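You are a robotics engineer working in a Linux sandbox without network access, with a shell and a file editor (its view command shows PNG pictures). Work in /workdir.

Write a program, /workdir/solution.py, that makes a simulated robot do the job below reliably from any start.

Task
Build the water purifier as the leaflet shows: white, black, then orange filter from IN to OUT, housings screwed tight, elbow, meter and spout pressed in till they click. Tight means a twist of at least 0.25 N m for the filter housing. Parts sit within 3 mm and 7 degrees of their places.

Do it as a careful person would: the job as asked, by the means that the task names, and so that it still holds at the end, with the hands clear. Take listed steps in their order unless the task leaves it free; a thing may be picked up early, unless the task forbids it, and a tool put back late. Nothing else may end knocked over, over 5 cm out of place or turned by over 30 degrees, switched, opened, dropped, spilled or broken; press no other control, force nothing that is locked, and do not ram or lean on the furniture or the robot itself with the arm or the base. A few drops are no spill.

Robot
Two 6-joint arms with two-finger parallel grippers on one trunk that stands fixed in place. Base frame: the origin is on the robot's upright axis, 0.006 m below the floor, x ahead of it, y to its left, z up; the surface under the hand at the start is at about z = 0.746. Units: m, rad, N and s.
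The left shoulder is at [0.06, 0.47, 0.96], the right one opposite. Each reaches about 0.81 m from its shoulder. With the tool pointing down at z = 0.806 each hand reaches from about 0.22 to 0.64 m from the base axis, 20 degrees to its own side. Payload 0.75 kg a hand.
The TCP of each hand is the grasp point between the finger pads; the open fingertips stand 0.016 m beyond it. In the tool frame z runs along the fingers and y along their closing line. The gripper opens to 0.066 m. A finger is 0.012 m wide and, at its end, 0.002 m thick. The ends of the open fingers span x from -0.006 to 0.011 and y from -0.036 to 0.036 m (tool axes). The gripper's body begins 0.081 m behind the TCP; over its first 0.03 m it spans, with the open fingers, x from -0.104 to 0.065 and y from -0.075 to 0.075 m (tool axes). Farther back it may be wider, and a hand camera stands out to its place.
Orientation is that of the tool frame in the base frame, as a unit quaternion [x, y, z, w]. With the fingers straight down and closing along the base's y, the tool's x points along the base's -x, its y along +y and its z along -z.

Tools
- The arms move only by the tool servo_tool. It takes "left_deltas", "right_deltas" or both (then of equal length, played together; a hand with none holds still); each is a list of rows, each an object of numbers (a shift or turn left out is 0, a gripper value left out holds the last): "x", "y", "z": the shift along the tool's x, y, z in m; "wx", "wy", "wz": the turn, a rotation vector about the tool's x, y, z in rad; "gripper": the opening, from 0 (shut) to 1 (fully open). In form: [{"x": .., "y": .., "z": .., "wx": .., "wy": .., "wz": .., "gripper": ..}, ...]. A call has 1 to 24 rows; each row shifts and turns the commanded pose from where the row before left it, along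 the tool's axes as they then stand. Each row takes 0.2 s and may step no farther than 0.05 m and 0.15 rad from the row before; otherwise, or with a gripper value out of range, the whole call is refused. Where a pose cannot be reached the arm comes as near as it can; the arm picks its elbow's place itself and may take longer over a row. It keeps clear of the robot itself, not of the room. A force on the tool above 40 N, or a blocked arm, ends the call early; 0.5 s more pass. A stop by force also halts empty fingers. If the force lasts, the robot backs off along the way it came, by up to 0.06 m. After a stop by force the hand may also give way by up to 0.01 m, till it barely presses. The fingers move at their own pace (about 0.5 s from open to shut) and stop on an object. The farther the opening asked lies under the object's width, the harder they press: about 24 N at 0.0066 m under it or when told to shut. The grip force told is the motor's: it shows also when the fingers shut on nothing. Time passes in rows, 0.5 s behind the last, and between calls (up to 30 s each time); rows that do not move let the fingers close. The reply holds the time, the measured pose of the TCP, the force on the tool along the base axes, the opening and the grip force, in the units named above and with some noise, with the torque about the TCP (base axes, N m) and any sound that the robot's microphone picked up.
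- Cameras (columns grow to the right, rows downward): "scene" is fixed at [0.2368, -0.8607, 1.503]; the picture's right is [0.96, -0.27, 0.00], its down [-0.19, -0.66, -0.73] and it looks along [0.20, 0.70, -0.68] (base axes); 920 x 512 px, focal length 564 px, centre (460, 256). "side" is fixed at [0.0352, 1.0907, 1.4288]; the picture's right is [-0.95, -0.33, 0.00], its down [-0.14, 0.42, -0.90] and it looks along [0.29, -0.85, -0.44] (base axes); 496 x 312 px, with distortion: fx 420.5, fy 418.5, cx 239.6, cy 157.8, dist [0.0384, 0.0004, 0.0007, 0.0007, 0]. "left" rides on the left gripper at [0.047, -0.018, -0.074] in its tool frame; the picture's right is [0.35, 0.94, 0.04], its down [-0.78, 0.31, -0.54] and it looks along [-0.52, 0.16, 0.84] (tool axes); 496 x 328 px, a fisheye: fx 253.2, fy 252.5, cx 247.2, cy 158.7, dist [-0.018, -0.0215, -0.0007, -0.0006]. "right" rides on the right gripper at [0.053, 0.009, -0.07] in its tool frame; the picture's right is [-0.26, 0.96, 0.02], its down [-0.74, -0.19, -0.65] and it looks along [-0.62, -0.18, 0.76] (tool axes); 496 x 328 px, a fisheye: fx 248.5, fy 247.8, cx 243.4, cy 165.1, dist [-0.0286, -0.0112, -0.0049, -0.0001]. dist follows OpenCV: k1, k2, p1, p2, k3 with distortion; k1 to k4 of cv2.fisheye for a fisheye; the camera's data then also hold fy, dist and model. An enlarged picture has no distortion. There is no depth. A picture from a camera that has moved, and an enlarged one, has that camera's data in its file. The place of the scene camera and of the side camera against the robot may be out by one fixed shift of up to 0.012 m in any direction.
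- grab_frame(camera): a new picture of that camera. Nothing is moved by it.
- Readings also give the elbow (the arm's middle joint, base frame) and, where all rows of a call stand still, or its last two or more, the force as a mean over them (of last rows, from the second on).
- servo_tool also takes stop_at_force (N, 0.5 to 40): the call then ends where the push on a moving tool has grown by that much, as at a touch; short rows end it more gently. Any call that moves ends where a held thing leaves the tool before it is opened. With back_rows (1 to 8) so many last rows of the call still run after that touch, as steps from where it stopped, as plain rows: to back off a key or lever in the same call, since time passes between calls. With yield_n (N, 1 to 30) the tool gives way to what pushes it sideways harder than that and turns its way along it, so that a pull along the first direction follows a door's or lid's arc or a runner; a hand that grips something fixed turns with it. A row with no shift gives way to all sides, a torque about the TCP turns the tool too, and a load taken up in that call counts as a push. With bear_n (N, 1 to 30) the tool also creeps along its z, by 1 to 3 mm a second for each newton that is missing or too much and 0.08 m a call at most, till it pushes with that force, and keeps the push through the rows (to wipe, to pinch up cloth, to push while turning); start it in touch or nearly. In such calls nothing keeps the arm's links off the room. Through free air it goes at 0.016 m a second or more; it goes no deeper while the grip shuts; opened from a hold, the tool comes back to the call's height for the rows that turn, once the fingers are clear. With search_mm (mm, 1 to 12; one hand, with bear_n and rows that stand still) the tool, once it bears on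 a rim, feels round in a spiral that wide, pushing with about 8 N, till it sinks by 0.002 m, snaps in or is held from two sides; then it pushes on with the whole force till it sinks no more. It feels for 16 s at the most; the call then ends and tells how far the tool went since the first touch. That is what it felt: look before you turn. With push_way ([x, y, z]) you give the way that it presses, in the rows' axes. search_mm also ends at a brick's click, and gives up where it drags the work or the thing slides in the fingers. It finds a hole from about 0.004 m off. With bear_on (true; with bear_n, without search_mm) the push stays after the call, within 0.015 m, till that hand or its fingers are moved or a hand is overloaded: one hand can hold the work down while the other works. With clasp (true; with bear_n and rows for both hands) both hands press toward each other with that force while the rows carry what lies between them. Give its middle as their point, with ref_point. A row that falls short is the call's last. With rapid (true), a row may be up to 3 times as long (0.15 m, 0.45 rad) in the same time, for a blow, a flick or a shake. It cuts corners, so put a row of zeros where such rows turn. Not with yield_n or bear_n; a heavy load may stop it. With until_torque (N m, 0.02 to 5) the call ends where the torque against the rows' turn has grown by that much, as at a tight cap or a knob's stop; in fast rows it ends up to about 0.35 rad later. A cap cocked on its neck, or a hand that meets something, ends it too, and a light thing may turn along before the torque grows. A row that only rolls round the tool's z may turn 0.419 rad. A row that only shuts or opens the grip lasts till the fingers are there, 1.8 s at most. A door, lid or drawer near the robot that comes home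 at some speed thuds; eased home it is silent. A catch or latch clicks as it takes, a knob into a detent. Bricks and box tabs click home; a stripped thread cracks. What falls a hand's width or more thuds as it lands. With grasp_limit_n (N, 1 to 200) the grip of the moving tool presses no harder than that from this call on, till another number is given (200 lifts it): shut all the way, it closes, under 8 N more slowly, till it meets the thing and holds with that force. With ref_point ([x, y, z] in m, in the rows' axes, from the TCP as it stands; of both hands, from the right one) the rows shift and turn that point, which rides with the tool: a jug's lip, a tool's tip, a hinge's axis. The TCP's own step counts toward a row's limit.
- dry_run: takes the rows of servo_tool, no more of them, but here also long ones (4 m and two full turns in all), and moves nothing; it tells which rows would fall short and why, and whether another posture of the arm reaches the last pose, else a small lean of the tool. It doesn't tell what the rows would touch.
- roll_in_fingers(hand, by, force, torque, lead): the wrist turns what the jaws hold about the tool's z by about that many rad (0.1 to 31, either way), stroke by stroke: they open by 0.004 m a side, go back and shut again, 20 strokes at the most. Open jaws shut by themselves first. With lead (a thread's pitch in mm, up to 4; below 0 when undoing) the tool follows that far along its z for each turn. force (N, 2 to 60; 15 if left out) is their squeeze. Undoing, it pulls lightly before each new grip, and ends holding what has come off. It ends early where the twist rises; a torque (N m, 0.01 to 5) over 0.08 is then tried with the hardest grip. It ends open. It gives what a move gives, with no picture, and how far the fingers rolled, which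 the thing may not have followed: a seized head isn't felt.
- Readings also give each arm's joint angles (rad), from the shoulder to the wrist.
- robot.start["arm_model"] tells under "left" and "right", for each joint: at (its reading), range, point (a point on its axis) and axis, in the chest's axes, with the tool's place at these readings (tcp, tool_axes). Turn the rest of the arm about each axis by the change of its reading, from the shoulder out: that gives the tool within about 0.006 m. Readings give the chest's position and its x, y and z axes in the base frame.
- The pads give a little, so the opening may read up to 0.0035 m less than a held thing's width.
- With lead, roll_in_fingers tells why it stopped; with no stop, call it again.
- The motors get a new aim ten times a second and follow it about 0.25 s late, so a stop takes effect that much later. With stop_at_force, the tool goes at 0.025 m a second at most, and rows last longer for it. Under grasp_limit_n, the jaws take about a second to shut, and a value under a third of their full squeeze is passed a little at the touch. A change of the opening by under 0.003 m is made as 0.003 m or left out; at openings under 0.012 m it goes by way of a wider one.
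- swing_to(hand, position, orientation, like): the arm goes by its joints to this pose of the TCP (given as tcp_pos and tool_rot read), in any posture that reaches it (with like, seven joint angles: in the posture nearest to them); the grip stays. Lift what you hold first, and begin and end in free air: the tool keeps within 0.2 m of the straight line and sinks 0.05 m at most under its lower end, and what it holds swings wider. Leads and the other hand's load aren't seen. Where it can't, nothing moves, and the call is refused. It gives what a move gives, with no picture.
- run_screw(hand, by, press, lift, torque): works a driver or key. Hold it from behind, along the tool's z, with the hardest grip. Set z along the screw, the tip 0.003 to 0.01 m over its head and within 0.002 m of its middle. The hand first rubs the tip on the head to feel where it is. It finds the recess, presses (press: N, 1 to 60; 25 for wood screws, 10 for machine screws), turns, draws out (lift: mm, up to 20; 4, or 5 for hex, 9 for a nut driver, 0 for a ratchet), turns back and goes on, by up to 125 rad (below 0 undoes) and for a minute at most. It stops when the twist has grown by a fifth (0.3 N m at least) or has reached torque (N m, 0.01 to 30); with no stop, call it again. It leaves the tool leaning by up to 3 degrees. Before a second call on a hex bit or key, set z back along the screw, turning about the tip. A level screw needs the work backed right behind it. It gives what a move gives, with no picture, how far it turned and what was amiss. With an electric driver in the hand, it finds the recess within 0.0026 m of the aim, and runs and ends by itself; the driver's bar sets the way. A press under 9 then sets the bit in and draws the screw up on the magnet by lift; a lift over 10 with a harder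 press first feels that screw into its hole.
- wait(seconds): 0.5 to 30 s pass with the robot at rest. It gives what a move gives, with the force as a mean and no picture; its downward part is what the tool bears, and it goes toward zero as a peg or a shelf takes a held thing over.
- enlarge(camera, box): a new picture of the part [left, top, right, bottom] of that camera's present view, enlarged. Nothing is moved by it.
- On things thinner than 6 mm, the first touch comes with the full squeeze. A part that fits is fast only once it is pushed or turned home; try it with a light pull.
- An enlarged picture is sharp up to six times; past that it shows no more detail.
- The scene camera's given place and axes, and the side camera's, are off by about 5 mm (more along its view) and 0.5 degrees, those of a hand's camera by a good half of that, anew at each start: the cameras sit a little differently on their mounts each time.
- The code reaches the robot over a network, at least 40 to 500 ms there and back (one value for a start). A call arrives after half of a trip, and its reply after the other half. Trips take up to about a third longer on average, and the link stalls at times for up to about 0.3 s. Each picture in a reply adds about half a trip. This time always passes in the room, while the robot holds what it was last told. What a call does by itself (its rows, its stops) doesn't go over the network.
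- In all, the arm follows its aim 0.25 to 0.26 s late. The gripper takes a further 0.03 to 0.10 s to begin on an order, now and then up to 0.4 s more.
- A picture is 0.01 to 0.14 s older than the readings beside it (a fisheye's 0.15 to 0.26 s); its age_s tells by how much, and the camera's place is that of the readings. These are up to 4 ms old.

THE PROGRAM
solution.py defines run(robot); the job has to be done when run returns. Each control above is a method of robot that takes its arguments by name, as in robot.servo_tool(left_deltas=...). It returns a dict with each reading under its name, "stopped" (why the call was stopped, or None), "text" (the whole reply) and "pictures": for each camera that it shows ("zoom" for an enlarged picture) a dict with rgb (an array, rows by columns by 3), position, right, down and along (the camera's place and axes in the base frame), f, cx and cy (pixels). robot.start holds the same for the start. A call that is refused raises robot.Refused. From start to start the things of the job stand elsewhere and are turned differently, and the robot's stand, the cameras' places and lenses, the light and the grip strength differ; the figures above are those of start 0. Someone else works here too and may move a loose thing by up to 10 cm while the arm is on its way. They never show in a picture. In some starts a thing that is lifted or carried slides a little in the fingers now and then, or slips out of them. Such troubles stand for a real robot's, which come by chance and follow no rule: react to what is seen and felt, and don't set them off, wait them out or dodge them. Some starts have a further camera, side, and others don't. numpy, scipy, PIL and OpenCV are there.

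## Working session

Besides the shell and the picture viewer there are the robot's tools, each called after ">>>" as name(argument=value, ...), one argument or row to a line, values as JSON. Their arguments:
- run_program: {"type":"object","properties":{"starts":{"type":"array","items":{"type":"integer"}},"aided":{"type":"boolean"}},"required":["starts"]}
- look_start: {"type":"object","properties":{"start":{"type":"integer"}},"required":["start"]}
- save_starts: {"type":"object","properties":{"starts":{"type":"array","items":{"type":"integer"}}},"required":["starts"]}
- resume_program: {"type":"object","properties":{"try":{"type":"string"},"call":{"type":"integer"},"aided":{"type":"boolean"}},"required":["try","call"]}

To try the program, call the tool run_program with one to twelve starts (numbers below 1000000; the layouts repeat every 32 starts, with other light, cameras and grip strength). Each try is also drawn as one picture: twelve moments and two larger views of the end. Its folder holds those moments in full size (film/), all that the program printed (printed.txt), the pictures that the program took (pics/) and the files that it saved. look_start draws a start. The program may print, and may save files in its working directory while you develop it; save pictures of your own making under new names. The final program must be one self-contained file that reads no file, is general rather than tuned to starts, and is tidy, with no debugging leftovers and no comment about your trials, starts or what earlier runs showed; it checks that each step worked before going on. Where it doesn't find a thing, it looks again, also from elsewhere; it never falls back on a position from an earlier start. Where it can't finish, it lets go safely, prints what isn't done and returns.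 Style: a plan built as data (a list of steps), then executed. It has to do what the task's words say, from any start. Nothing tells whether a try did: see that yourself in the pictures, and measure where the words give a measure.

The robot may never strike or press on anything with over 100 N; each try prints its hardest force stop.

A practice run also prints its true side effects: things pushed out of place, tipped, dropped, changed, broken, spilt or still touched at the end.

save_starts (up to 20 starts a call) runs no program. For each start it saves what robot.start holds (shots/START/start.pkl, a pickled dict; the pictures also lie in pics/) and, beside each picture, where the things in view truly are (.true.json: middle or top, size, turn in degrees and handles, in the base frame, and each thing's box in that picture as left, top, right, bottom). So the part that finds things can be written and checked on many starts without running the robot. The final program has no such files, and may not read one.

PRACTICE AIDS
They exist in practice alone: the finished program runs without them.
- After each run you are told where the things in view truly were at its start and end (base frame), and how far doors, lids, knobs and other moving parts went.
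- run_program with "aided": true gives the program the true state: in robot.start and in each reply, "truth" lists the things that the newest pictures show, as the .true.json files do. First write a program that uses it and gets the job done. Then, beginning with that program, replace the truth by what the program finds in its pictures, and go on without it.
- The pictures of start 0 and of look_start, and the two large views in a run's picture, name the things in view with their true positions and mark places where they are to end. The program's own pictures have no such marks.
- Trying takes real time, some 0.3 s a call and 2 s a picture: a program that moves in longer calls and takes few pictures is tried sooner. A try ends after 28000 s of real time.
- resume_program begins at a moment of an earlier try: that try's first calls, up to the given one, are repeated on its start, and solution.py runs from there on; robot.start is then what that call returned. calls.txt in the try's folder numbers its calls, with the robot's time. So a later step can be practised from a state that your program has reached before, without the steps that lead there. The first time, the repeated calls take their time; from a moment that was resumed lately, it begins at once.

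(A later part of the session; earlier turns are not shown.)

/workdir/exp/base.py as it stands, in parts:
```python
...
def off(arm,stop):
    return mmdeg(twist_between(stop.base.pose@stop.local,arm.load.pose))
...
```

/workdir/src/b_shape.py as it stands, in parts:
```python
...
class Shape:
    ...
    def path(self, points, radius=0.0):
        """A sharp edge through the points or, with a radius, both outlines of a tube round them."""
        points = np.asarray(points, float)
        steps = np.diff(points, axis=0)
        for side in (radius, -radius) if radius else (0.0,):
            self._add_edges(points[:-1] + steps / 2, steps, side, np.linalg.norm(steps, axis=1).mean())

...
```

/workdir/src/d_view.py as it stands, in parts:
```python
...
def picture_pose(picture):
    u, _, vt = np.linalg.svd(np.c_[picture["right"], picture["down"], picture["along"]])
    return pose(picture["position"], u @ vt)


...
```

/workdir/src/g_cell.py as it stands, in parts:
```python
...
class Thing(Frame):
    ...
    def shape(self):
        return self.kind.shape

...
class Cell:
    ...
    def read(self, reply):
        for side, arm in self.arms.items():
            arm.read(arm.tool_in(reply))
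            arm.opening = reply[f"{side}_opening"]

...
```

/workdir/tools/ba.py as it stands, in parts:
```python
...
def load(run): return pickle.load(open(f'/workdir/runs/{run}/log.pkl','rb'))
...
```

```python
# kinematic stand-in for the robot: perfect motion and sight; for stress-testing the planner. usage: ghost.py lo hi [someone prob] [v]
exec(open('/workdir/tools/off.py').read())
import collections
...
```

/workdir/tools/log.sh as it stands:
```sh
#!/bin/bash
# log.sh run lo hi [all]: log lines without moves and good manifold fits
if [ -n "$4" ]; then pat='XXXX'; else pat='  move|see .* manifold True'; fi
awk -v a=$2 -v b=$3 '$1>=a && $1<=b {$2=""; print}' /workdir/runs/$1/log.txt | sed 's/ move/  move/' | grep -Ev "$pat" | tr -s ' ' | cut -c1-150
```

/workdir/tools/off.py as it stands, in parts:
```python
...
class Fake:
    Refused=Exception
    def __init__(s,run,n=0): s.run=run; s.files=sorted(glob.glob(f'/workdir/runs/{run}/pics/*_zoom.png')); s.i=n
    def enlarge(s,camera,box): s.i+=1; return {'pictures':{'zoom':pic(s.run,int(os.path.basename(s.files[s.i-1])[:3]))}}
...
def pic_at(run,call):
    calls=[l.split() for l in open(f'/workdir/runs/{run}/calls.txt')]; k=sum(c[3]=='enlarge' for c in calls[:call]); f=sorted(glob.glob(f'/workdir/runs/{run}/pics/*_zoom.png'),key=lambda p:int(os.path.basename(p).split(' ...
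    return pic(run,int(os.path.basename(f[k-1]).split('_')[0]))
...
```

View /workdir/v/a.png

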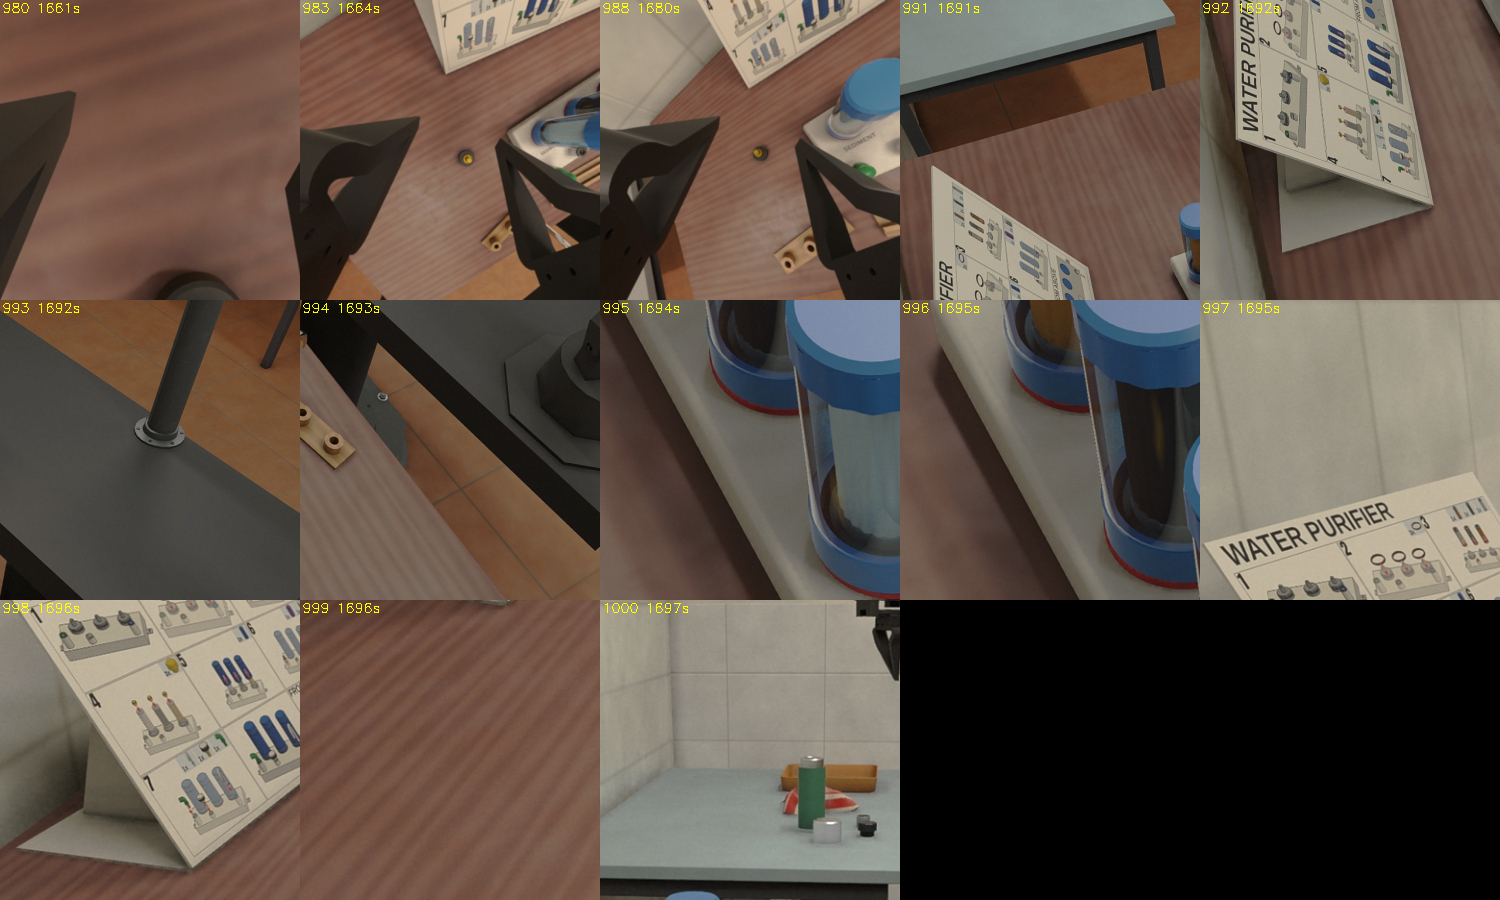

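```bash
cd /workdir && cat > /tmp/t2.py <<'EOF'
exec(open('/workdir/tools/off.py').read())
run='033_start63'
calls=[l.split() for l in open(f'/workdir/runs/{run}/calls.txt')]; en=[int(c[0]) for c in calls if c[3]=='enlarge']
fs=sorted(glob.glob(f'/workdir/runs/{run}/pics/*_zoom.png'),key=lambda p:int(os.path.basename(p).split('_')[0])); ims=[]
pt=np.array([.60,.217,.76])
for c,f in zip(en,fs):
    if c>990: break
    d=json.load(open(f[:-4]+'.json')); v=pt-d['position']; z=v@d['along']
    if z<.05: continue
    x,y=d['f']*(v@d['right'])/z+d['cx'],d['f']*(v@d['down'])/z+d['cy']; im=cv2.imread(f)
    if 0<x<im.shape[1] and 0<y<im.shape[0]:
        r=d['f']*.09/z; k=100/r; im=cv2.warpAffine(im,np.array([[k,0,100-k*x],[0,k,100-k*y]]),(200,200),flags=cv2.INTER_CUBIC); cv2.putText(im,str(c),(2,12),0,.45,(0,255,255),1); ims.append(im)
print(len(ims)); ims=ims[:3]+ims[3:][-18:]
M=np.zeros((200*((len(ims)+6)//7),1400,3),np.uint8)
for k,i in enumerate(ims): M[k//7*200:k//7*200+200,k%7*200:k%7*200+200]=i
cv2.imwrite('/workdir/v/a.png',M)
EOF
python3 /tmp/t2.py
```

```text
60
```

View /workdir/v/a.png

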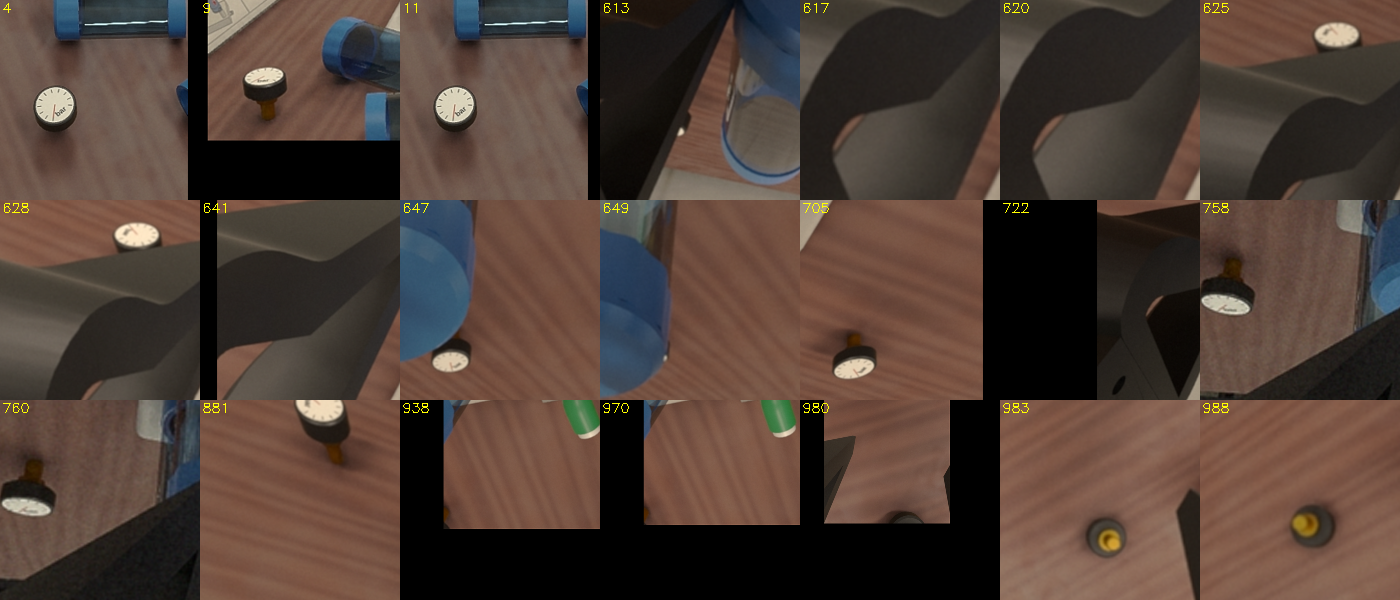

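```bash
cd /workdir && cat src/b_shape.py | sed -n 1,177p
```

```text
# ------------------------------------------------------------------------------------------------------ shapes

# log(red / green), log(blue / green), the leeway of each, and the range of log(brightness)
COLOURS = {
    "any": (0.0, 0.0, 99, 99, 0.0, 9.0),
    "white": (0.03, -0.08, 0.17, 0.18, 4.7, 9.0),
    "grey": (0.02, -0.04, 0.14, 0.15, 4.45, 5.45),
    "black": (0.06, -0.08, 0.18, 0.18, 0.0, 4.15),
    "red": (0.72, -0.18, 0.24, 0.17, 4.2, 9.0),
    "orange": (0.36, -0.85, 0.22, 0.38, 3.7, 4.9),
    "yellow": (0.17, -1.0, 0.2, 0.42, 4.45, 9.0),
    "green": (-0.56, -0.43, 0.36, 0.26, 3.7, 9.0),
    "blue": (-0.42, 0.3, 0.33, 0.24, 3.8, 9.0),
    "purple": (0.38, 0.42, 0.3, 0.35, 3.8, 9.0),
    "wood": (0.13, -0.42, 0.17, 0.25, 4.4, 9.0),
}
COLOUR_NAMES = list(COLOURS)
COLOUR_TABLE = np.array(list(COLOURS.values()), np.float32)


class Shape:
    """The form of a thing, given in mm: its edges, its solids and spots of its colours."""

    def __init__(self, spacing=2.0):
        self.spacing = spacing
        self.edges = np.zeros((0, 9))
        self.spots = np.zeros((0, 4))
        self.rods = np.zeros((0, 7))
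        self.hulls = []
        self.colour = "any"

    def _add_edges(self, points, tangents, radius, pitch):
        extras = np.tile((radius * MM, pitch * MM, COLOUR_NAMES.index(self.colour)), (len(points), 1))
        self.edges = np.vstack([self.edges, np.c_[points * MM, unit(tangents), extras]])

    def _count(self, length, least=1):
        return max(least, int(length / self.spacing + 0.4321))

    def path(self, points, radius=0.0):
        """A sharp edge through the points or, with a radius, both outlines of a tube round them."""
        points = np.asarray(points, float)
        steps = np.diff(points, axis=0)
        for side in (radius, -radius) if radius else (0.0,):
            self._add_edges(points[:-1] + steps / 2, steps, side, np.linalg.norm(steps, axis=1).mean())

    def line(self, a, b, radius=0.0):
        self.path(np.linspace(a, b, self._count(norm(np.subtract(a, b))) + 1), radius)

    def loop(self, corners, radius=0.0):
        for a, b in zip(corners, np.roll(corners, 1, axis=0)):
            self.line(a, b, radius)

    def circle(self, centre, radius, axis=Z, thickness=0.0):
        count = self._count(2 * np.pi * radius, 20)
        points = ring_of(centre, radius, axis, count)
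        for side in (thickness, -thickness) if thickness else (0.0,):
            self._add_edges(points, cross(axis, points - centre), side, 2 * np.pi * radius / count)

    def rod(self, a, b, radius):
        self.rods = np.vstack([self.rods, np.r_[a, b, radius] * MM])

    def hull(self, corners):
        corners = np.asarray(corners, float) * MM
        self.hulls.append((corners, np.unique(ConvexHull(corners).equations.round(7), axis=0)))

    def paint(self, points):
        points = np.asarray(points, float) * MM
        if self.colour != "any":
            self.spots = np.vstack([self.spots, np.c_[points, np.full(len(points), COLOUR_NAMES.index(self.colour))]])

    def drum(self, radius, low, high, at=(0, 0, 0), axis=Z, rims=(True, True), painted=True):
        """A cylinder from low to high along the axis."""
        a, b = np.add(at, low * axis), np.add(at, high * axis)
        self.rod(a, b, radius)
        self.line(a, b, radius)
        for end, sharp in zip((a, b), rims):
            if sharp:
                self.circle(end, radius, axis)
        if painted:
            for share in (0.5,) if high - low < 30 else (0.2, 0.5, 0.8):
                self.paint(ring_of(a + share * (b - a), radius, axis, 10))

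    def face(self, radius, height, depth, at=(0, 0, 0), axis=Z, painted=0.6):
        """The round face that a chamfer of this depth leaves; it is painted at that share of its radius."""
        centre = np.add(at, height * axis)
        self.rod(centre - depth * axis, centre, radius)
        self.circle(centre, radius, axis)
        if painted:
            self.paint(ring_of(centre, painted * radius, axis, 6))

    def block(self, x, y, z):
        self.hull(list(itertools.product(x, y, z)))
        outline = [(x[0], y[0]), (x[1], y[0]), (x[1], y[1]), (x[0], y[1])]
        for height in z:
            self.loop([(*corner, height) for corner in outline])

    def pipe(self, points, radius):
        self.path(points, radius)
        for a, b in zip(points[:-1:2], points[2::2]):
            self.rod(a, b, radius - 0.3)

    def bounds(self):
        """The middle and the radius of a ball that holds the shape."""
        points = np.vstack([self.edges[:, :3], self.rods[:, :3], self.rods[:, 3:6]] + [h[0] for h in self.hulls])
        pads = np.zeros(len(points))
        pads[:len(self.edges) + 2 * len(self.rods)] = np.r_[np.abs(self.edges[:, 6]), np.tile(self.rods[:, 6], 2)]
        middle = (points.min(0) + points.max(0)) / 2
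        return middle, float((np.linalg.norm(points - middle, axis=1) + pads).max())

    def skin(self):
        """Points all over the round solids."""
        return np.vstack([ring_of(centre, rod[6], unit(rod[3:6] - rod[:3]), 12 if rod[6] > 4 * MM else 4)
                          for rod in self.rods
                          for centre in np.linspace(rod[:3], rod[3:6], 2 + int(norm(rod[3:6] - rod[:3]) / 0.02))])

    def spot_normals(self):
        spots, ways = self.spots[:, :3], 1.5 * MM * np.eye(3)
        return unit(np.stack([self.distance(spots + way) - self.distance(spots - way) for way in ways], 1))

    def chief_colour(self):
        return np.bincount(self.spots[:, 3].astype(int), minlength=1).argmax()

    def hides(self, points, eye, margin=-0.35 * MM):
        """Which points the solids hide from the eye, all in the shape's frame."""
        rays = eye - points
        hidden = np.zeros(len(points), bool)
        with np.errstate(divide="ignore", invalid="ignore"):
            if len(self.rods):
                starts, spans, radii = self.rods[:, :3], self.rods[:, 3:6] - self.rods[:, :3], self.rods[:, 6]
                axes, lengths = unit(spans), np.linalg.norm(spans, axis=1)
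                height, climb = points @ axes.T - (starts * axes).sum(1), rays @ axes.T
                a = (rays ** 2).sum(1)[:, None] - climb ** 2 + 1e-14
                b = (points * rays).sum(1)[:, None] - rays @ starts.T - height * climb
                c = ((points ** 2).sum(1)[:, None] - 2 * points @ starts.T + (starts ** 2).sum(1) - height ** 2
                     - (radii + margin) ** 2)
                root = np.sqrt(b * b - a * c)
                slack = max(margin, -0.05 * MM)
                foot, top = (-slack - height) / climb, (lengths + slack - height) / climb
                enter = np.maximum(np.maximum((-b - root) / a, np.minimum(foot, top)), 0)
                leave = np.minimum(np.minimum((-b + root) / a, np.maximum(foot, top)), 1)
                hidden |= (enter < leave).any(1)
            for _, planes in self.hulls:
                climb = rays @ planes[:, :3].T
                crossing = (margin - planes[:, 3] - points @ planes[:, :3].T) / climb
                enter = np.where(climb < 0, crossing, 0).max(1)
                leave = np.where(climb >= 0, crossing, 1).min(1)
                hidden |= np.maximum(enter, 0) < np.minimum(leave, 1)
        return hidden

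    def outline(self, eye):
        """The edge points as they appear from the eye, in the shape's frame."""
        points, tangents, radii = self.edges[:, :3], self.edges[:, 3:6], self.edges[:, 6:7]
        toward = eye - points
        toward -= tangents * (toward * tangents).sum(1, keepdims=True)
        ratio = np.minimum(np.abs(radii) / (np.linalg.norm(toward, axis=1, keepdims=True) + 1e-9), 1)
        toward = unit(toward)
        return points + np.abs(radii) * ratio * toward + radii * np.sqrt(1 - ratio ** 2) * cross(tangents, toward)

    def distance(self, points):
        """How far each point lies from the solids, at the least; below zero inside them."""
        gaps = np.full(len(points), np.inf)
        if len(self.rods):
            middles, spans = (self.rods[:, :3] + self.rods[:, 3:6]) / 2, self.rods[:, 3:6] - self.rods[:, :3]
            axes = unit(spans)
            height = points @ axes.T - (middles * axes).sum(1)
            square = (points ** 2).sum(1)[:, None] - 2 * points @ middles.T + (middles ** 2).sum(1) - height ** 2
            out = np.sqrt(np.maximum(square, 0)) - self.rods[:, 6]
            up = np.abs(height) - np.linalg.norm(spans, axis=1) / 2
            gaps = np.where((out > 0) & (up > 0), np.hypot(out, up), np.maximum(out, up)).min(1)
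        for _, planes in self.hulls:
            gaps = np.minimum(gaps, (points @ planes[:, :3].T + planes[:, 3]).max(1))
        return gaps
```

```bash
cd /workdir && cat src/d_view.py
```

```text
# ---------------------------------------------------------------------------------------------------- pictures

CONTRASTS = np.array([[0.33, 0.34, 0.33], [1, -1, 0], [0.5, 0.5, -1]], np.float32).T
Sight = namedtuple("Sight", "points pixels normals weights colours spots spot_colours share")
Fit = namedtuple("Fit", "pose information pull edge_share colour_share seen_share extent")


def likeness(rgb, colour):
    """How well, from 0 to 1, the pixels match the colour, which is a row of the colour table."""
    logs = np.log(np.maximum(rgb, 0) + 12)
    bright = np.log(np.maximum(rgb @ CONTRASTS[:, 0], 0) + 12)
    off = (((logs[..., 0] - logs[..., 1] - colour[..., 0]) / colour[..., 2]) ** 2
           + ((logs[..., 2] - logs[..., 1] - colour[..., 1]) / colour[..., 3]) ** 2
           + (np.maximum(np.maximum(colour[..., 4] - bright, bright - colour[..., 5]), 0) / 0.25) ** 2)
    return 1 / (1 + off * off)


def sample(image, pixels, border=cv2.BORDER_CONSTANT, method=cv2.INTER_LINEAR):
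    return cv2.remap(image, np.clip(pixels, -9, 9999).astype(np.float32), None, method, borderMode=border)


def balanced(normals, weights):
    """Weights that sum to one and let no single direction of edges outweigh the others."""
    some = slice(None, None, 1 + len(weights) // 100)
    alike = np.square(np.square(np.square(normals @ normals[some].T))) @ weights[some] / weights[some].sum()
    weights = weights / (alike + 0.05)
    return weights / weights.sum()


def main_colours(sight):
    counts = np.bincount(sight.spot_colours, minlength=1)
    return np.flatnonzero(counts > 0.2 * counts.sum())


def picture_pose(picture):
    u, _, vt = np.linalg.svd(np.c_[picture["right"], picture["down"], picture["along"]])
    return pose(picture["position"], u @ vt)


class View:
    """A picture without distortion. Its poses and points are in the frame of its camera; a thing counts as found in
    it only if the least share of its edges shows."""

    def __init__(self, picture, camera):
        self.camera, self.least_share = camera, 0.3
        self.image = cv2.GaussianBlur(picture["rgb"].astype(np.float32), (0, 0), 0.7)
        self.size = np.array(self.image.shape[1::-1])
        self.focal = float(picture["f"])
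        self.centre = np.array([picture["cx"], picture["cy"]]) - 0.5
        self.layers = {}

    def project(self, points):
        return points[..., :2] * (self.focal / np.maximum(points[..., 2:], MM)) + self.centre

    def shows(self, points, border=4):
        pixels = self.project(points)
        return (points[..., 2] > 0.02) & (pixels > border).all(-1) & (pixels < self.size - 1 - border).all(-1)

    def layer(self, name, shrink):
        """The picture, its edge directions or its likeness to a colour, made smaller by that factor."""
        if (name, shrink) == ("image", 1):
            return self.image
        if (name, shrink) not in self.layers:
            while sum(layer.nbytes for layer in self.layers.values()) > 5e7:
                del self.layers[next(iter(self.layers))]
            if name == "image":
                layer = cv2.resize(self.image, None, fx=1 / shrink, fy=1 / shrink, interpolation=cv2.INTER_AREA)
            elif name == "edges":
                a = b = 0
                for contrast in CONTRASTS.T[::-1]:
                    mixed = self.layer("image", shrink) @ contrast
                    dx, dy = (cv2.Sobel(mixed, -1, *order, scale=0.25) for order in ((1, 0), (0, 1)))
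                    a, b = a + dx * dx - dy * dy, b + 2 * dx * dy
                scale = 1 / (cv2.magnitude(a, b) + (0.09 * (mixed + 40)) ** 2)
                layer = cv2.GaussianBlur(cv2.merge([a * scale, b * scale]), (0, 0), 0.8)
            else:
                layer = np.vstack([likeness(strip, COLOUR_TABLE[name])
                                   for strip in np.array_split(self.layer("image", shrink), 8)])
            self.layers[name, shrink] = layer
        return self.layers[name, shrink]

    def sight(self, shape, place, screens=()):
        """What shows of the shape at that place, behind the screens, which are pairs of a shape and its place."""
        eye = inverse(place)[:3, 3]
        local = np.vstack([shape.outline(eye), shape.spots[:, :3]])
        points, count = apply(place, local), len(shape.edges)
        facing = ~shape.hides(local, eye)
        if shape.bounds[1] > 0.04:
            facing[facing] = ~shape.hides(local[facing] + 0.05 * unit(eye - local[facing]), eye, 3 * MM)
        facing[count:] &= (shape.spot_normals * unit(eye - local[count:])).sum(1) > 0.2
        seen = facing & self.shows(points)
        for screen, screen_place in screens:
            back = inverse(screen_place)
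            seen[seen] = ~screen.hides(apply(back, points[seen]), back[:3, 3], MM)
        spots, points = points[count:][seen[count:]], points[:count]
        pixels = self.project(points)
        strides = self.project(points + shape.edges[:, 3:6] @ place[:3, :3].T * shape.edges[:, 7:8]) - pixels
        lengths = np.linalg.norm(strides, axis=1)
        normals, keep = unit(strides)[:, ::-1] * (-1, 1), seen[:count]
        return Sight(points[keep], pixels[keep], normals[keep], np.minimum(lengths[keep] / 4, 1),
                     shape.edges[keep, 8].astype(int), spots, shape.spots[seen[count:], 3].astype(int),
                     keep.sum() / max(facing[:count].sum(), 1))

    def _read(self, name, shrink, points, shifts):
        x, y, z = (np.add.outer(a, b, dtype=np.float32) for a, b in zip(shifts.T, points.T))
        scale, centre = self.focal / shrink / np.maximum(z, MM), ((self.centre + 0.5) / shrink - 0.5).tolist()
        return cv2.remap(self.layer(name, shrink), (x * scale + centre[0]).astype(np.float32, copy=False),
                         (y * scale + centre[1]).astype(np.float32, copy=False), cv2.INTER_LINEAR)

    def colour_scores(self, sight, shifts, shrink=1):
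        """How well the colours of the sight match the picture after each of the shifts."""
        shares = []
        for colour in main_colours(sight):
            spots = sight.spots[sight.spot_colours == colour]
            shares.append(self._read(colour, shrink, spots[::1 + len(spots) // 12], shifts).mean(1))
        return (np.mean(shares, axis=0) + np.min(shares, axis=0)) / 2 if shares else np.full(len(shifts), 0.7)

    def search(self, sight, shifts, step, least_colour=0.0):
        """How well the sight matches the picture after each of the shifts, which lie a step apart."""
        scores = np.zeros(len(shifts))
        if len(sight.points) < 10:
            return scores
        shrink = 2.0 ** (max(0, round(2 * np.log2(step * self.focal / sight.points[:, 2].mean() / 1.5))) / 2)
        colours = self.colour_scores(sight, shifts, shrink)
        likely = np.flatnonzero(colours >= least_colour)
        if len(likely):
            some = slice(None, None, 1 + len(sight.points) // 120)
            (x, y), weights = sight.normals[some].T, balanced(sight.normals[some], sight.weights[some])
            edges = self._read("edges", shrink, sight.points[some], shifts[likely])
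            match = np.maximum(edges[..., 0] * (x * x - y * y) + edges[..., 1] * (2 * x * y), -0.1)
            scores[likely] = match @ weights * (0.3 + 0.7 * colours[likely])
        return scores

    def match(self, sight, spread):
        """For each edge point, how far along its normal the best edge of the picture lies, and how clear that is."""
        steps = np.arange(-np.ceil(2 * spread) - 3, np.ceil(2 * spread) + 3.1, 0.5)
        lines = sight.pixels[:, None] + sight.normals[:, None] * steps[:, None]
        along = (sight.normals[:, ::-1] * (1, -1))[:, None]
        profiles = sum(sample(self.image, lines + k * along, cv2.BORDER_REPLICATE, cv2.INTER_CUBIC)
                       for k in (-1, 0, 1)) / 3
        slope = np.linalg.norm((profiles[:, 4:] - profiles[:, :-4]) @ CONTRASTS, axis=2)
        before, here, after = slope[:, :-2], slope[:, 1:-1], slope[:, 2:]
        contrast = here / (profiles[:, 3:-3] @ CONTRASTS[:, 0] + 40)
        alike = likeness(profiles, COLOUR_TABLE[sight.colours][:, None])
        bounding = 0.35 + 0.4 * np.abs(alike[:, 6:] - alike[:, :-6]) + 0.25 * np.maximum(alike[:, 6:], alike[:, :-6])
        clear = ((here >= before) & (here > after) & (contrast > 0.03)) * contrast / (contrast + 0.1) * bounding
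        best = (np.arange(len(clear)), (clear * np.exp(-0.5 * (steps[3:-3] / spread) ** 2)).argmax(1))
        bend = np.minimum(before[best] - 2 * here[best] + after[best], -1e-6)
        return steps[3:-3][best[1]] + np.clip(0.25 * (before[best] - after[best]) / bend, -0.5, 0.5), clear[best]

    def slopes(self, sight, pivot):
        """How each edge point moves along its normal with a twist about the pivot."""
        points = sight.points
        rates = np.c_[sight.normals, -(sight.normals * points[:, :2]).sum(1) / points[:, 2]]
        rates *= self.focal / points[:, 2:]
        return np.c_[rates, cross(points - pivot, rates)]

    def fit(self, shape, place, expected, doubt, screens=(), reach=2 * MM):
        """Draws the shape from the place onto the edges within reach; the expected place and its doubt restrain it."""
        restraint = np.linalg.inv(doubt + np.diag(np.square([0.3 * MM] * 3 + [0.3 * DEG] * 3)))
        sight = self.sight(shape, place, screens)
        if len(sight.points) < 12:
            return None
        scale = self.focal / np.median(sight.points[:, 2])
        noise = np.hypot(0.4, 0.15 * MM * scale)
        for spread in np.geomspace(np.clip(reach * scale, 2.5, 12), 1.0 + noise / 2, 5):
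            offsets, clear = self.match(sight, spread)
            slopes, twist, gone = self.slopes(sight, place[:3, 3]), np.zeros(6), twist_between(expected, place)
            for _ in range(3):
                weights = clear * sight.weights / (1 + ((offsets - slopes @ twist) / (0.6 * spread)) ** 2) ** 1.5
                weights *= 30 / max(weights.sum(), 8) / noise ** 2
                information = slopes.T @ (slopes * weights[:, None])
                twist = np.linalg.solve(information + restraint, slopes.T @ (weights * offsets) - restraint @ gone)
            offsets = offsets - slopes @ twist
            share = balanced(sight.normals, sight.weights) @ ((clear > 0.1) & (np.abs(offsets) < 0.6 + noise))
            place = nudged(place, twist)
            sight = self.sight(shape, place, screens)
            if len(sight.points) < 12:
                return None
        spots = sample(self.image, self.project(sight.spots)[None])[0] if len(sight.spots) else np.zeros((0, 3))
        alike = likeness(spots, COLOUR_TABLE[sight.spot_colours])
        colours = [alike[sight.spot_colours == colour].mean() for colour in main_colours(sight)]
        return Fit(place, information, slopes.T @ (weights * offsets), share, min(colours, default=0.7), sight.share,
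                   2 * norm(sight.pixels.std(0)) / scale)

    def find(self, shape, expected, doubt, screens=()):
        """The best fit of the shape within the doubt of the expected place, if any."""
        sight = self.sight(shape, expected, screens)
        if len(sight.points) < 12:
            return None
        middle = sight.points.mean(0)
        scale = self.focal / middle[2]
        extent = norm(sight.pixels.std(0)) / scale
        slopes = self.slopes(sight, middle) / scale
        moves = slopes.T @ slopes / len(slopes)
        bends = moves[3:, 3:] - moves[3:, :2] @ np.linalg.solve(moves[:2, :2] + 1e-4 * np.eye(2), moves[:2, 3:])
        root = np.linalg.cholesky(doubt[3:, 3:] + 1e-10 * np.eye(3))
        strengths, ways = np.linalg.eigh(root.T @ bends @ root)
        blur, widest = np.sqrt(np.maximum(strengths[1:], 0)) * 2
        blur = max(blur, 2 / scale, widest / 5)
        swing = doubt[:, 3:] @ np.linalg.solve(root.T, ways[:, 2])
        turns = int(1.3 * widest / blur)
        narrow = doubt - np.outer(swing, swing) * (1 - 1 / (1 + 2 * turns) ** 2)
        arm = lever(middle - expected[:3, 3])[:3]
        shifts, odds, step = shift_grid(arm @ narrow @ arm.T, middle, extent, max(1.5 / scale, 0.4 * MM, blur / 2))
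        guesses, scores = [], []
        for sigmas in np.arange(-turns, turns + 1) * 2 * blur / max(widest, 1e-9):
            place = nudged(expected, swing * sigmas)
            found = self.search(self.sight(shape, place, screens) if sigmas else sight, shifts, step)
            found *= 1 - 0.02 * (odds + sigmas ** 2)
            for i in peaks(shifts, found, 3 * step + blur, 2, 0):
                guesses.append(shifted(place, shifts[i]))
                scores.append(found[i])
        fits = [self.fit(shape, guesses[i], expected, doubt, screens, step + blur)
                for i in np.argsort(scores)[::-1][:3] if scores[i] > 0.8 * max(scores)]
        return max(filter(None, fits), key=quality, default=None)

    def find_any(self, shape, expected, doubt, screens, twins):
        """The best fit of the shape at the expected place or at a twin of that, and the offset of its place."""
        best = self.find(shape, expected, doubt, screens), pose()
        for twin in twins:
            arm = lever(expected[:3, :3] @ twin[:3, 3])
            fit = self.find(shape, expected @ twin, arm @ doubt @ arm.T, screens)
            if fit and not (best[0] and quality(best[0]) > quality(fit) - 0.02):
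                best = fit, twin
        return best


def shift_grid(covariance, middle, extent, finest):
    """Shifts that fill the doubt of a thing's place in the camera, their squared sigmas, and their step."""
    squash = np.diag([1, 1, extent / norm(middle)]) @ turn_onto(Z, unit(middle)).T
    variances, ways = np.linalg.eigh(squash @ covariance @ squash.T)
    widths = 3 * np.sqrt(np.maximum(variances, 1e-12))
    step = max(finest, np.sqrt(widths[1] * widths[2]) / 20, np.prod(widths) ** (1 / 3) / 7)
    lines = [np.arange(-count, count + 1) * step for count in np.round(widths / step).astype(int)]
    cells = np.stack(np.meshgrid(*lines), -1).reshape(-1, 3)
    odds = np.sum((3 * cells / (widths + step)) ** 2, axis=1)
    return cells[odds <= 9] @ ways.T @ np.linalg.inv(squash).T, odds[odds <= 9], step


def quality(fit):
    return fit.edge_share * (0.5 + 0.5 * fit.colour_share)


def peaks(places, scores, apart, count, least):
    """The indices of the best scores whose places lie apart."""
    scores, best = np.array(scores, float), []
    while len(best) < count and len(scores) and scores.max() >= least:
        best.append(scores.argmax())
        scores[np.linalg.norm(places - places[best[-1]], axis=1) < apart] = -np.inf
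    return best
```

```bash
cd /workdir && tools/log.sh 033_start28 995 1080 | grep -v " at \|search\|see .* manifold" | cut -c1-130; echo; tools/log.sh 033_start28 86 92 all | cut -c1-150;  echo; tools/log.sh 033_start60 1010 1025 | grep -v " at \|search"
```

```text
1000 see left meter False e0.35 c0.04 s0.92 [-6. -0.6 1.1 -1.1 -0.2 0. ]
1000 TROUBLE the meter is not where it was
1007 LOCATED meter True [518.2 -13.1 754.4] [538.7 -4.3 747.6] [-0.6 -0.5 0.6]
1007 LEG meter 5.0 1.2s left tilt 32>65 w38 from [538.7 -4.3 747.6] to [-78. 45. 3.] yaw -70 True
1013 see left meter False e0.27 c0.02 s0.92 [-3.5 3.8 9.9 -3.5 0.1 -0. ]
1013 TROUBLE the meter is not where it was
1033 LOCATED meter True [538.7 -4.3 747.6] [518.2 -13.2 754.4] [-0. -0. 1.]
1033 LEG meter 4.4 1.9s left tilt 50>50 w38 from [518.2 -13.2 754.4] to [-78. 45. 3.] yaw 50 True
1037 see left meter True e0.59 c0.95 s1.00 [ 6.8 -8. 0.9 -0.1 -0. -0. ]
1037 TROUBLE the meter needs another hold
1037 LEG meter 5.3 2.7s left tilt 55>55 w38 from [514.5 -22.9 754.7] to [-78. 45. 3.] yaw 50 True
1041 see left meter True e0.93 c0.30 s0.93 [-0.2 6. 0.1 -0.3 -0.1 0.2]
1043 see left meter True e0.88 c0.24 s0.93 [-0.8 3.2 -3.5 -0.1 -0. 0.1]
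1047 CLOSED meter op 36.0 of 38.0 [ 0.4 1.4 -1.7 -0.1 0.1 0.3]
1052 see left meter True e0.84 c0.08 s0.88 [-0.8 2.4 -2.6 0.3 0.1 -1.5]
1052 INHAND meter [ 0.1 -1.6 -2.2 0.1 -1.1 -0.1]
1052 LEG meter 3.5 0.0s left held tilt 55>55 w37 from [515.8 -21. 789.2] to [-78. 45. 3.] yaw 50 True
1057 see scene meter True e0.96 c0.20 s0.58 [-2.1 -0.7 -0. -0.4 -0.3 0.2]
1058 see side meter True e0.92 c0.14 s0.56 [-0.1 -0. 0.1 -0.1 -0. 0.1]
1059 see left meter True e0.89 c0.07 s0.89 [-0.2 -0.4 0.3 -0.1 -0. -0.4]
1059 INHAND meter [ 0.4 -1.6 -0.6 -0.1 -0.4 0. ]
1071 SOUND snap
1077 see left meter True e0.98 c0.75 s0.84 [ 0.1 -1. 0.9 -0.1 -0. 0.1]
1078 see scene meter True e0.97 c0.78 s0.82 [-0.3 -0.3 -0. -0.1 -0. -0. ]
1079 see side meter True e0.90 c0.94 s0.47 [ 0. -0.1 0.2 0.3 -0.1 0.1]
1079 SEEN meter True [-78. 45. 2.8 0. -0.2 50.1]
1079 STEP 26 click the spout into OUT
1079 LEG spout 2.7 0.2s right tilt 29>30 w12 from [383.6 61.5 793.8] to [ -78. -125. 24.] yaw 180 True

88 move right 42 err [ -3.7 -2. -12.6 -1.1 1.3 -0. ] F [10.7 9.5 -4. ] T [-0.23, 0.09, 0.07] op 14.7
89 see right ring True e0.86 c1.00 s0.91 [-2.1 0.2 0.4 0.1 -0. -0.1]
90 TROUBLE something held the right arm up
90 FAILMOVE right 2 [ 3.2 2.3 10.1 0.7 -0.7 0.2] dq [ -0.9 -18.5 -7.5 -0.8 9.3 -2.3] q [0.73, 0.71, 1.47, 0.24, 1.24, -2.52] F [0.7, 0.5, 4.1]
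91 move right 1 err [ 1.1 1.4 6.6 0.5 -0.6 0.1] F [-0.2 0.4 -6.4] T [0.2, -0.15, -0.03] op 14.7 push 0
92 move right 3 err [ 0.3 2.1 5.5 0.5 -0.6 0.2] F [-0.2 0.1 -5.8] T [0.2, -0.14, -0.05] op 14.7 push 0
92 LEG ring 2.4 2.7s right tilt 20>20 w5 from [350.6 -83.2 747.5] to [ 0. 90. 17.] yaw 30 True

1013 see left meter False e0.37 c0.50 s0.90 [-5.2 -1.6 8.8 0. -0. 0.1]
1013 TROUBLE the meter is not where it was
1025 LOCATED meter True [517.4 -12.9 754.3] [517.6 -24.5 754.3] [-0. 0. 1.]
1025 LEG meter 5.0 2.7s left tilt 50>50 w38 from [517.6 -24.5 754.3] to [-78. 45. 3.] yaw 50 True
```

```bash
cd /workdir && tools/log.sh 033_start59 498 535 | grep -v "see .* manifold" | cut -c1-130; echo; tools/log.sh 033_start59 975 1040 | grep -v "see .* manifold" | cut -c1-130
```

```text
498 see side housing True e0.87 c0.86 s0.81 [ 0.3 0.2 -1.1 -0.3 0. -0.2]
499 see left housing True e0.86 c0.87 s0.96 [-0.5 0.8 0.7 0.4 -0.3 0. ]
499 INHAND housing [ 0.1 0.3 0.7 -0.9 4.1 -0.3]
500 at [ 1.6 -0.4 129.1 -0.2 0. -30. ]
501 at [ 0.7 0.3 123.4 0.1 -0. -29.8]
502 at [ -0.1 -1. 122.6 -0. 0.1 -30. ]
503 at [ -2.2 -1.5 29.8 0.1 0.2 -30.2]
505 see scene housing True e0.86 c0.94 s0.67 [-0.2 -0.7 -0. 0. -0.1 0.1]
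506 see side housing True e0.79 c0.95 s0.61 [ 0.1 0.3 -0.8 -0.2 -0. 0. ]
507 see left housing True e0.86 c0.91 s0.96 [-0.3 0.4 1. -0. -0.2 0. ]
507 INHAND housing [ 0.2 0.1 -0.2 -0.1 -0.1 -0. ]
508 at [ -0. 0.2 25.3 -0.1 -0.1 -30.3]
509 at [ 0.5 0.7 21.4 -0.1 -0.1 -30.3]
510 at [ 0. -0.3 20.2 0.1 0.3 -30.1]
511 at [ 0.1 -0.6 17.2 0.1 0.2 -30. ]
512 at [ 0.4 -0.8 13.6 -0.1 0.3 -29.8]
513 at [ 0.2 -0.9 10.7 -0.1 0.2 -29.8]
514 at [ 0.6 -1.2 10.6 -0.3 0.3 -30. ]
515 at [ 0.6 -0.9 10.5 -0.3 0.2 -29.9]
516 at [ 0.5 -1.6 14.9 0.1 0.2 -29.8]
516 TROUBLE the housing did not go down into its place
516 LEG housing 2.0 0.0s left held tilt 47>47 w58 from [479.9 -73.2 842.2] to [ 0. 0. 11.] yaw -70 True
517 at [ 0.4 -0.4 19.3 0.4 -0.1 -29.9]
518 at [ 1. -0.4 23.3 0.4 0. -29.6]
519 at [ 0.4 -0.5 27.4 0.4 0. -29.6]
520 at [ -0.1 0.2 30.4 0.4 -0.1 -29.6]
521 at [ -0.3 0.2 33.6 0.4 -0.1 -29.6]
522 at [ 0.2 -0.6 38.8 0.2 0.1 -29.5]
523 at [ -0. -0.4 43. 0.3 -0. -29.6]
524 at [ -0.2 -0. 46.5 0.4 -0.1 -29.4]
525 at [ -0.4 -0.1 50.8 0.4 -0.1 -29.7]
526 at [ -0.3 -0.5 55.3 0.3 -0.1 -29.7]
527 at [ 0.2 -1.1 59.6 0.3 -0.1 -29.6]
528 at [ -0.2 -0.9 64.2 0.3 -0.1 -29.5]
529 at [ -0.1 -1.5 68.6 0.2 -0.1 -29.8]
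530 at [ -0.4 -1.2 72. 0.4 -0.2 -29.9]
531 at [ 0. -1.4 75.7 0.3 -0.2 -29.7]
532 at [ 0. -1.5 80.7 0.2 0. -29.8]
533 at [ -0.5 -0.7 84.7 0.3 -0.2 -29.8]
534 at [ 0.1 -1. 88.9 0.3 -0.2 -29.7]
535 at [ 0.6 -1.1 93.9 0.2 -0.1 -29.6]

975 STEP 23 click the elbow into IN
975 LEG elbow 5.8 0.3s left tilt 43>50 w33 from [605.9 132.5 744. ] to [-78. 125. 24.] yaw 150 False
980 see left elbow True e0.94 c0.89 s1.00 [-1.8 -0. 1.4 -1.1 -0.5 0.6]
982 see left elbow True e0.94 c0.74 s1.00 [-0.2 0. 0.3 0.1 -0.2 0. ]
986 CLOSED elbow op 29.6 of 33.0 [-0.4 0.4 -0.6 0.3 0.2 -0.1]
990 see left elbow True e0.75 c0.85 s0.75 [ 2. -0.3 2.7 1. 2.3 -0.5]
990 INHAND elbow [-0.6 0. 0.8 -0.8 1.1 -0.3]
990 LEG elbow 4.1 0.3s left held tilt 44>49 w31 from [610.1 129.5 778.2] to [-78. 125. 24.] yaw 150 False
993 at [-77.2 125.2 50. -0.2 0.1 149.9]
995 see scene elbow True e0.97 c0.77 s0.93 [-2.8 -1.4 1.3 1.6 -2.1 5.1]
996 see left elbow True e0.81 c0.71 s0.80 [ 0.2 0.5 1.5 -0.3 0.3 -0.4]
996 INHAND elbow [ 0.5 0.7 -0.8 -3. 3.6 1.1]
997 at [-79.2 124.5 46.4 0.4 0.1 150.1]
998 at [-77.6 125.7 42.4 -0.1 -0. 149.9]
999 at [-77.4 125.9 39.1 0. -0.2 150.2]
1000 at [-77.7 124.2 39.2 0.3 0.2 150.4]
1001 at [-78.2 122.6 38.4 -0. 0.4 150.1]
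1002 at [-79.2 124.3 39.3 0.1 -0.2 149.9]
1002 TROUBLE the elbow did not go down into its place
1002 LEG elbow 4.4 0.3s left held tilt 46>46 w30 from [393.3 57.8 828.7] to [-78. 125. 24.] yaw -60 False
1003 at [-78.4 123.3 48.7 0.3 -0. 150.1]
1004 at [-77.9 123. 59. 0. 0.1 150.3]
1005 at [-79. 123.3 74.9 0.3 -0. 150. ]
1006 see left elbow True e0.86 c0.69 s0.82 [ 1.1 2.6 1.4 -4.6 1.4 -0.9]
1006 INHAND elbow [ 0. -1.1 0.4 4.2 2.3 0.1]
1009 at [-78.3 124.9 50.6 0.1 -0.1 -60.2]
1011 see side elbow True e0.93 c0.73 s0.87 [ 0.3 -4.5 3.9 4.7 0.6 -1. ]
1012 see left elbow True e0.86 c0.88 s0.82 [-0.8 -2.2 2.6 3.7 0.5 0.8]
1012 INHAND elbow [-0.1 0.6 -2.9 1.4 -0.2 0.5]
1013 at [-77.6 124.9 47.3 0.1 0.2 -60. ]
1014 at [-77.2 124.7 43.6 -0.2 0.3 -60.2]
1015 at [-77.8 124.5 40.4 -0.2 -0. -60.1]
1016 at [-77.6 124.4 40.3 -0.4 -0.2 -60.2]
1017 at [-77.5 124.4 40.3 -0. 0.2 -60.5]
1018 at [-78.3 125.3 40.1 0.1 0. -60.1]
1018 TROUBLE the elbow did not go down into its place
1018 LEG elbow 4.8 0.3s left held tilt 52>52 w30 from [404.7 49.3 829.8] to [-78. 125. 24.] yaw 150 False
1019 at [-78. 124.1 50.7 -0.1 0.5 -60.3]
1020 at [-78.3 125.6 59.1 -0.1 0. -60.1]
1021 at [-78.8 127.4 72.9 0. -0.3 -60. ]
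1022 see left elbow True e0.87 c0.86 s0.85 [ 0.2 -0.5 3. 0.8 0.8 -0.4]
1022 INHAND elbow [ 0.2 -0.5 2.3 -1. 0.9 -0. ]
1026 at [-76.6 123.9 50.5 0.2 0.2 150.3]
1028 see scene elbow True e0.98 c0.78 s0.88 [ 1.1 -2.7 4.6 4.2 1.1 -0.2]
1029 see left elbow True e0.84 c0.67 s0.83 [ 0. -4. 0.9 3.6 -0. 0.5]
1029 INHAND elbow [ 0.1 0.1 -1.2 1.4 -0.3 0.4]
1030 at [-77.9 124.4 46.7 -0. 0. 150. ]
1031 at [-77.7 124.8 43.4 -0. 0. 150. ]
1032 at [-77.6 125. 40.5 -0.2 0.1 150. ]
1033 at [-77.8 125. 39. -0.1 0.1 150.1]
1034 at [-78. 124.2 38.3 -0. 0.2 150.1]
1035 at [-79. 124.3 31.4 -0.4 -0.2 149.5]
1036 at [-78.7 124.3 23.8 -0.3 -0.5 149.7]
1037 at [-78. 124. 22.5 -0.2 0.1 149.8]
1038 at [-77.7 123.7 22.4 -0.1 0.3 149.9]
1039 at [-78.2 124.5 23.4 0. -0. 150. ]
```

```bash
cd /workdir && cat > /tmp/t2.py <<'EOF'
exec(open('/workdir/tools/off.py').read())
run='033_start63'
calls=[l.split() for l in open(f'/workdir/runs/{run}/calls.txt')]; en=[int(c[0]) for c in calls if c[3]=='enlarge']
fs=sorted(glob.glob(f'/workdir/runs/{run}/pics/*_zoom.png'),key=lambda p:int(os.path.basename(p).split('_')[0])); ims=[]
pt=np.array([.562,.222,.759])
for c,f in zip(en,fs):
    if not 979<c<1040: continue
    d=json.load(open(f[:-4]+'.json')); v=pt-d['position']; z=v@d['along']
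    if z<.05: continue
    x,y=d['f']*(v@d['right'])/z+d['cx'],d['f']*(v@d['down'])/z+d['cy']; im=cv2.imread(f)
    if 0<x<im.shape[1] and 0<y<im.shape[0]:
        r=d['f']*.06/z; k=140/r; im=cv2.warpAffine(im,np.array([[k,0,140-k*x],[0,k,140-k*y]]),(280,280),flags=cv2.INTER_CUBIC); cv2.putText(im,str(c),(2,12),0,.45,(0,255,255),1); ims.append(im)
print(len(ims)); ims=ims[:10]
M=np.zeros((280*((len(ims)+4)//5),1400,3),np.uint8)
for k,i in enumerate(ims): M[k//5*280:k//5*280+280,k%5*280:k%5*280+280]=i
cv2.imwrite('/workdir/v/a.png',M)
EOF
python3 /tmp/t2.py
```

```text
14
```

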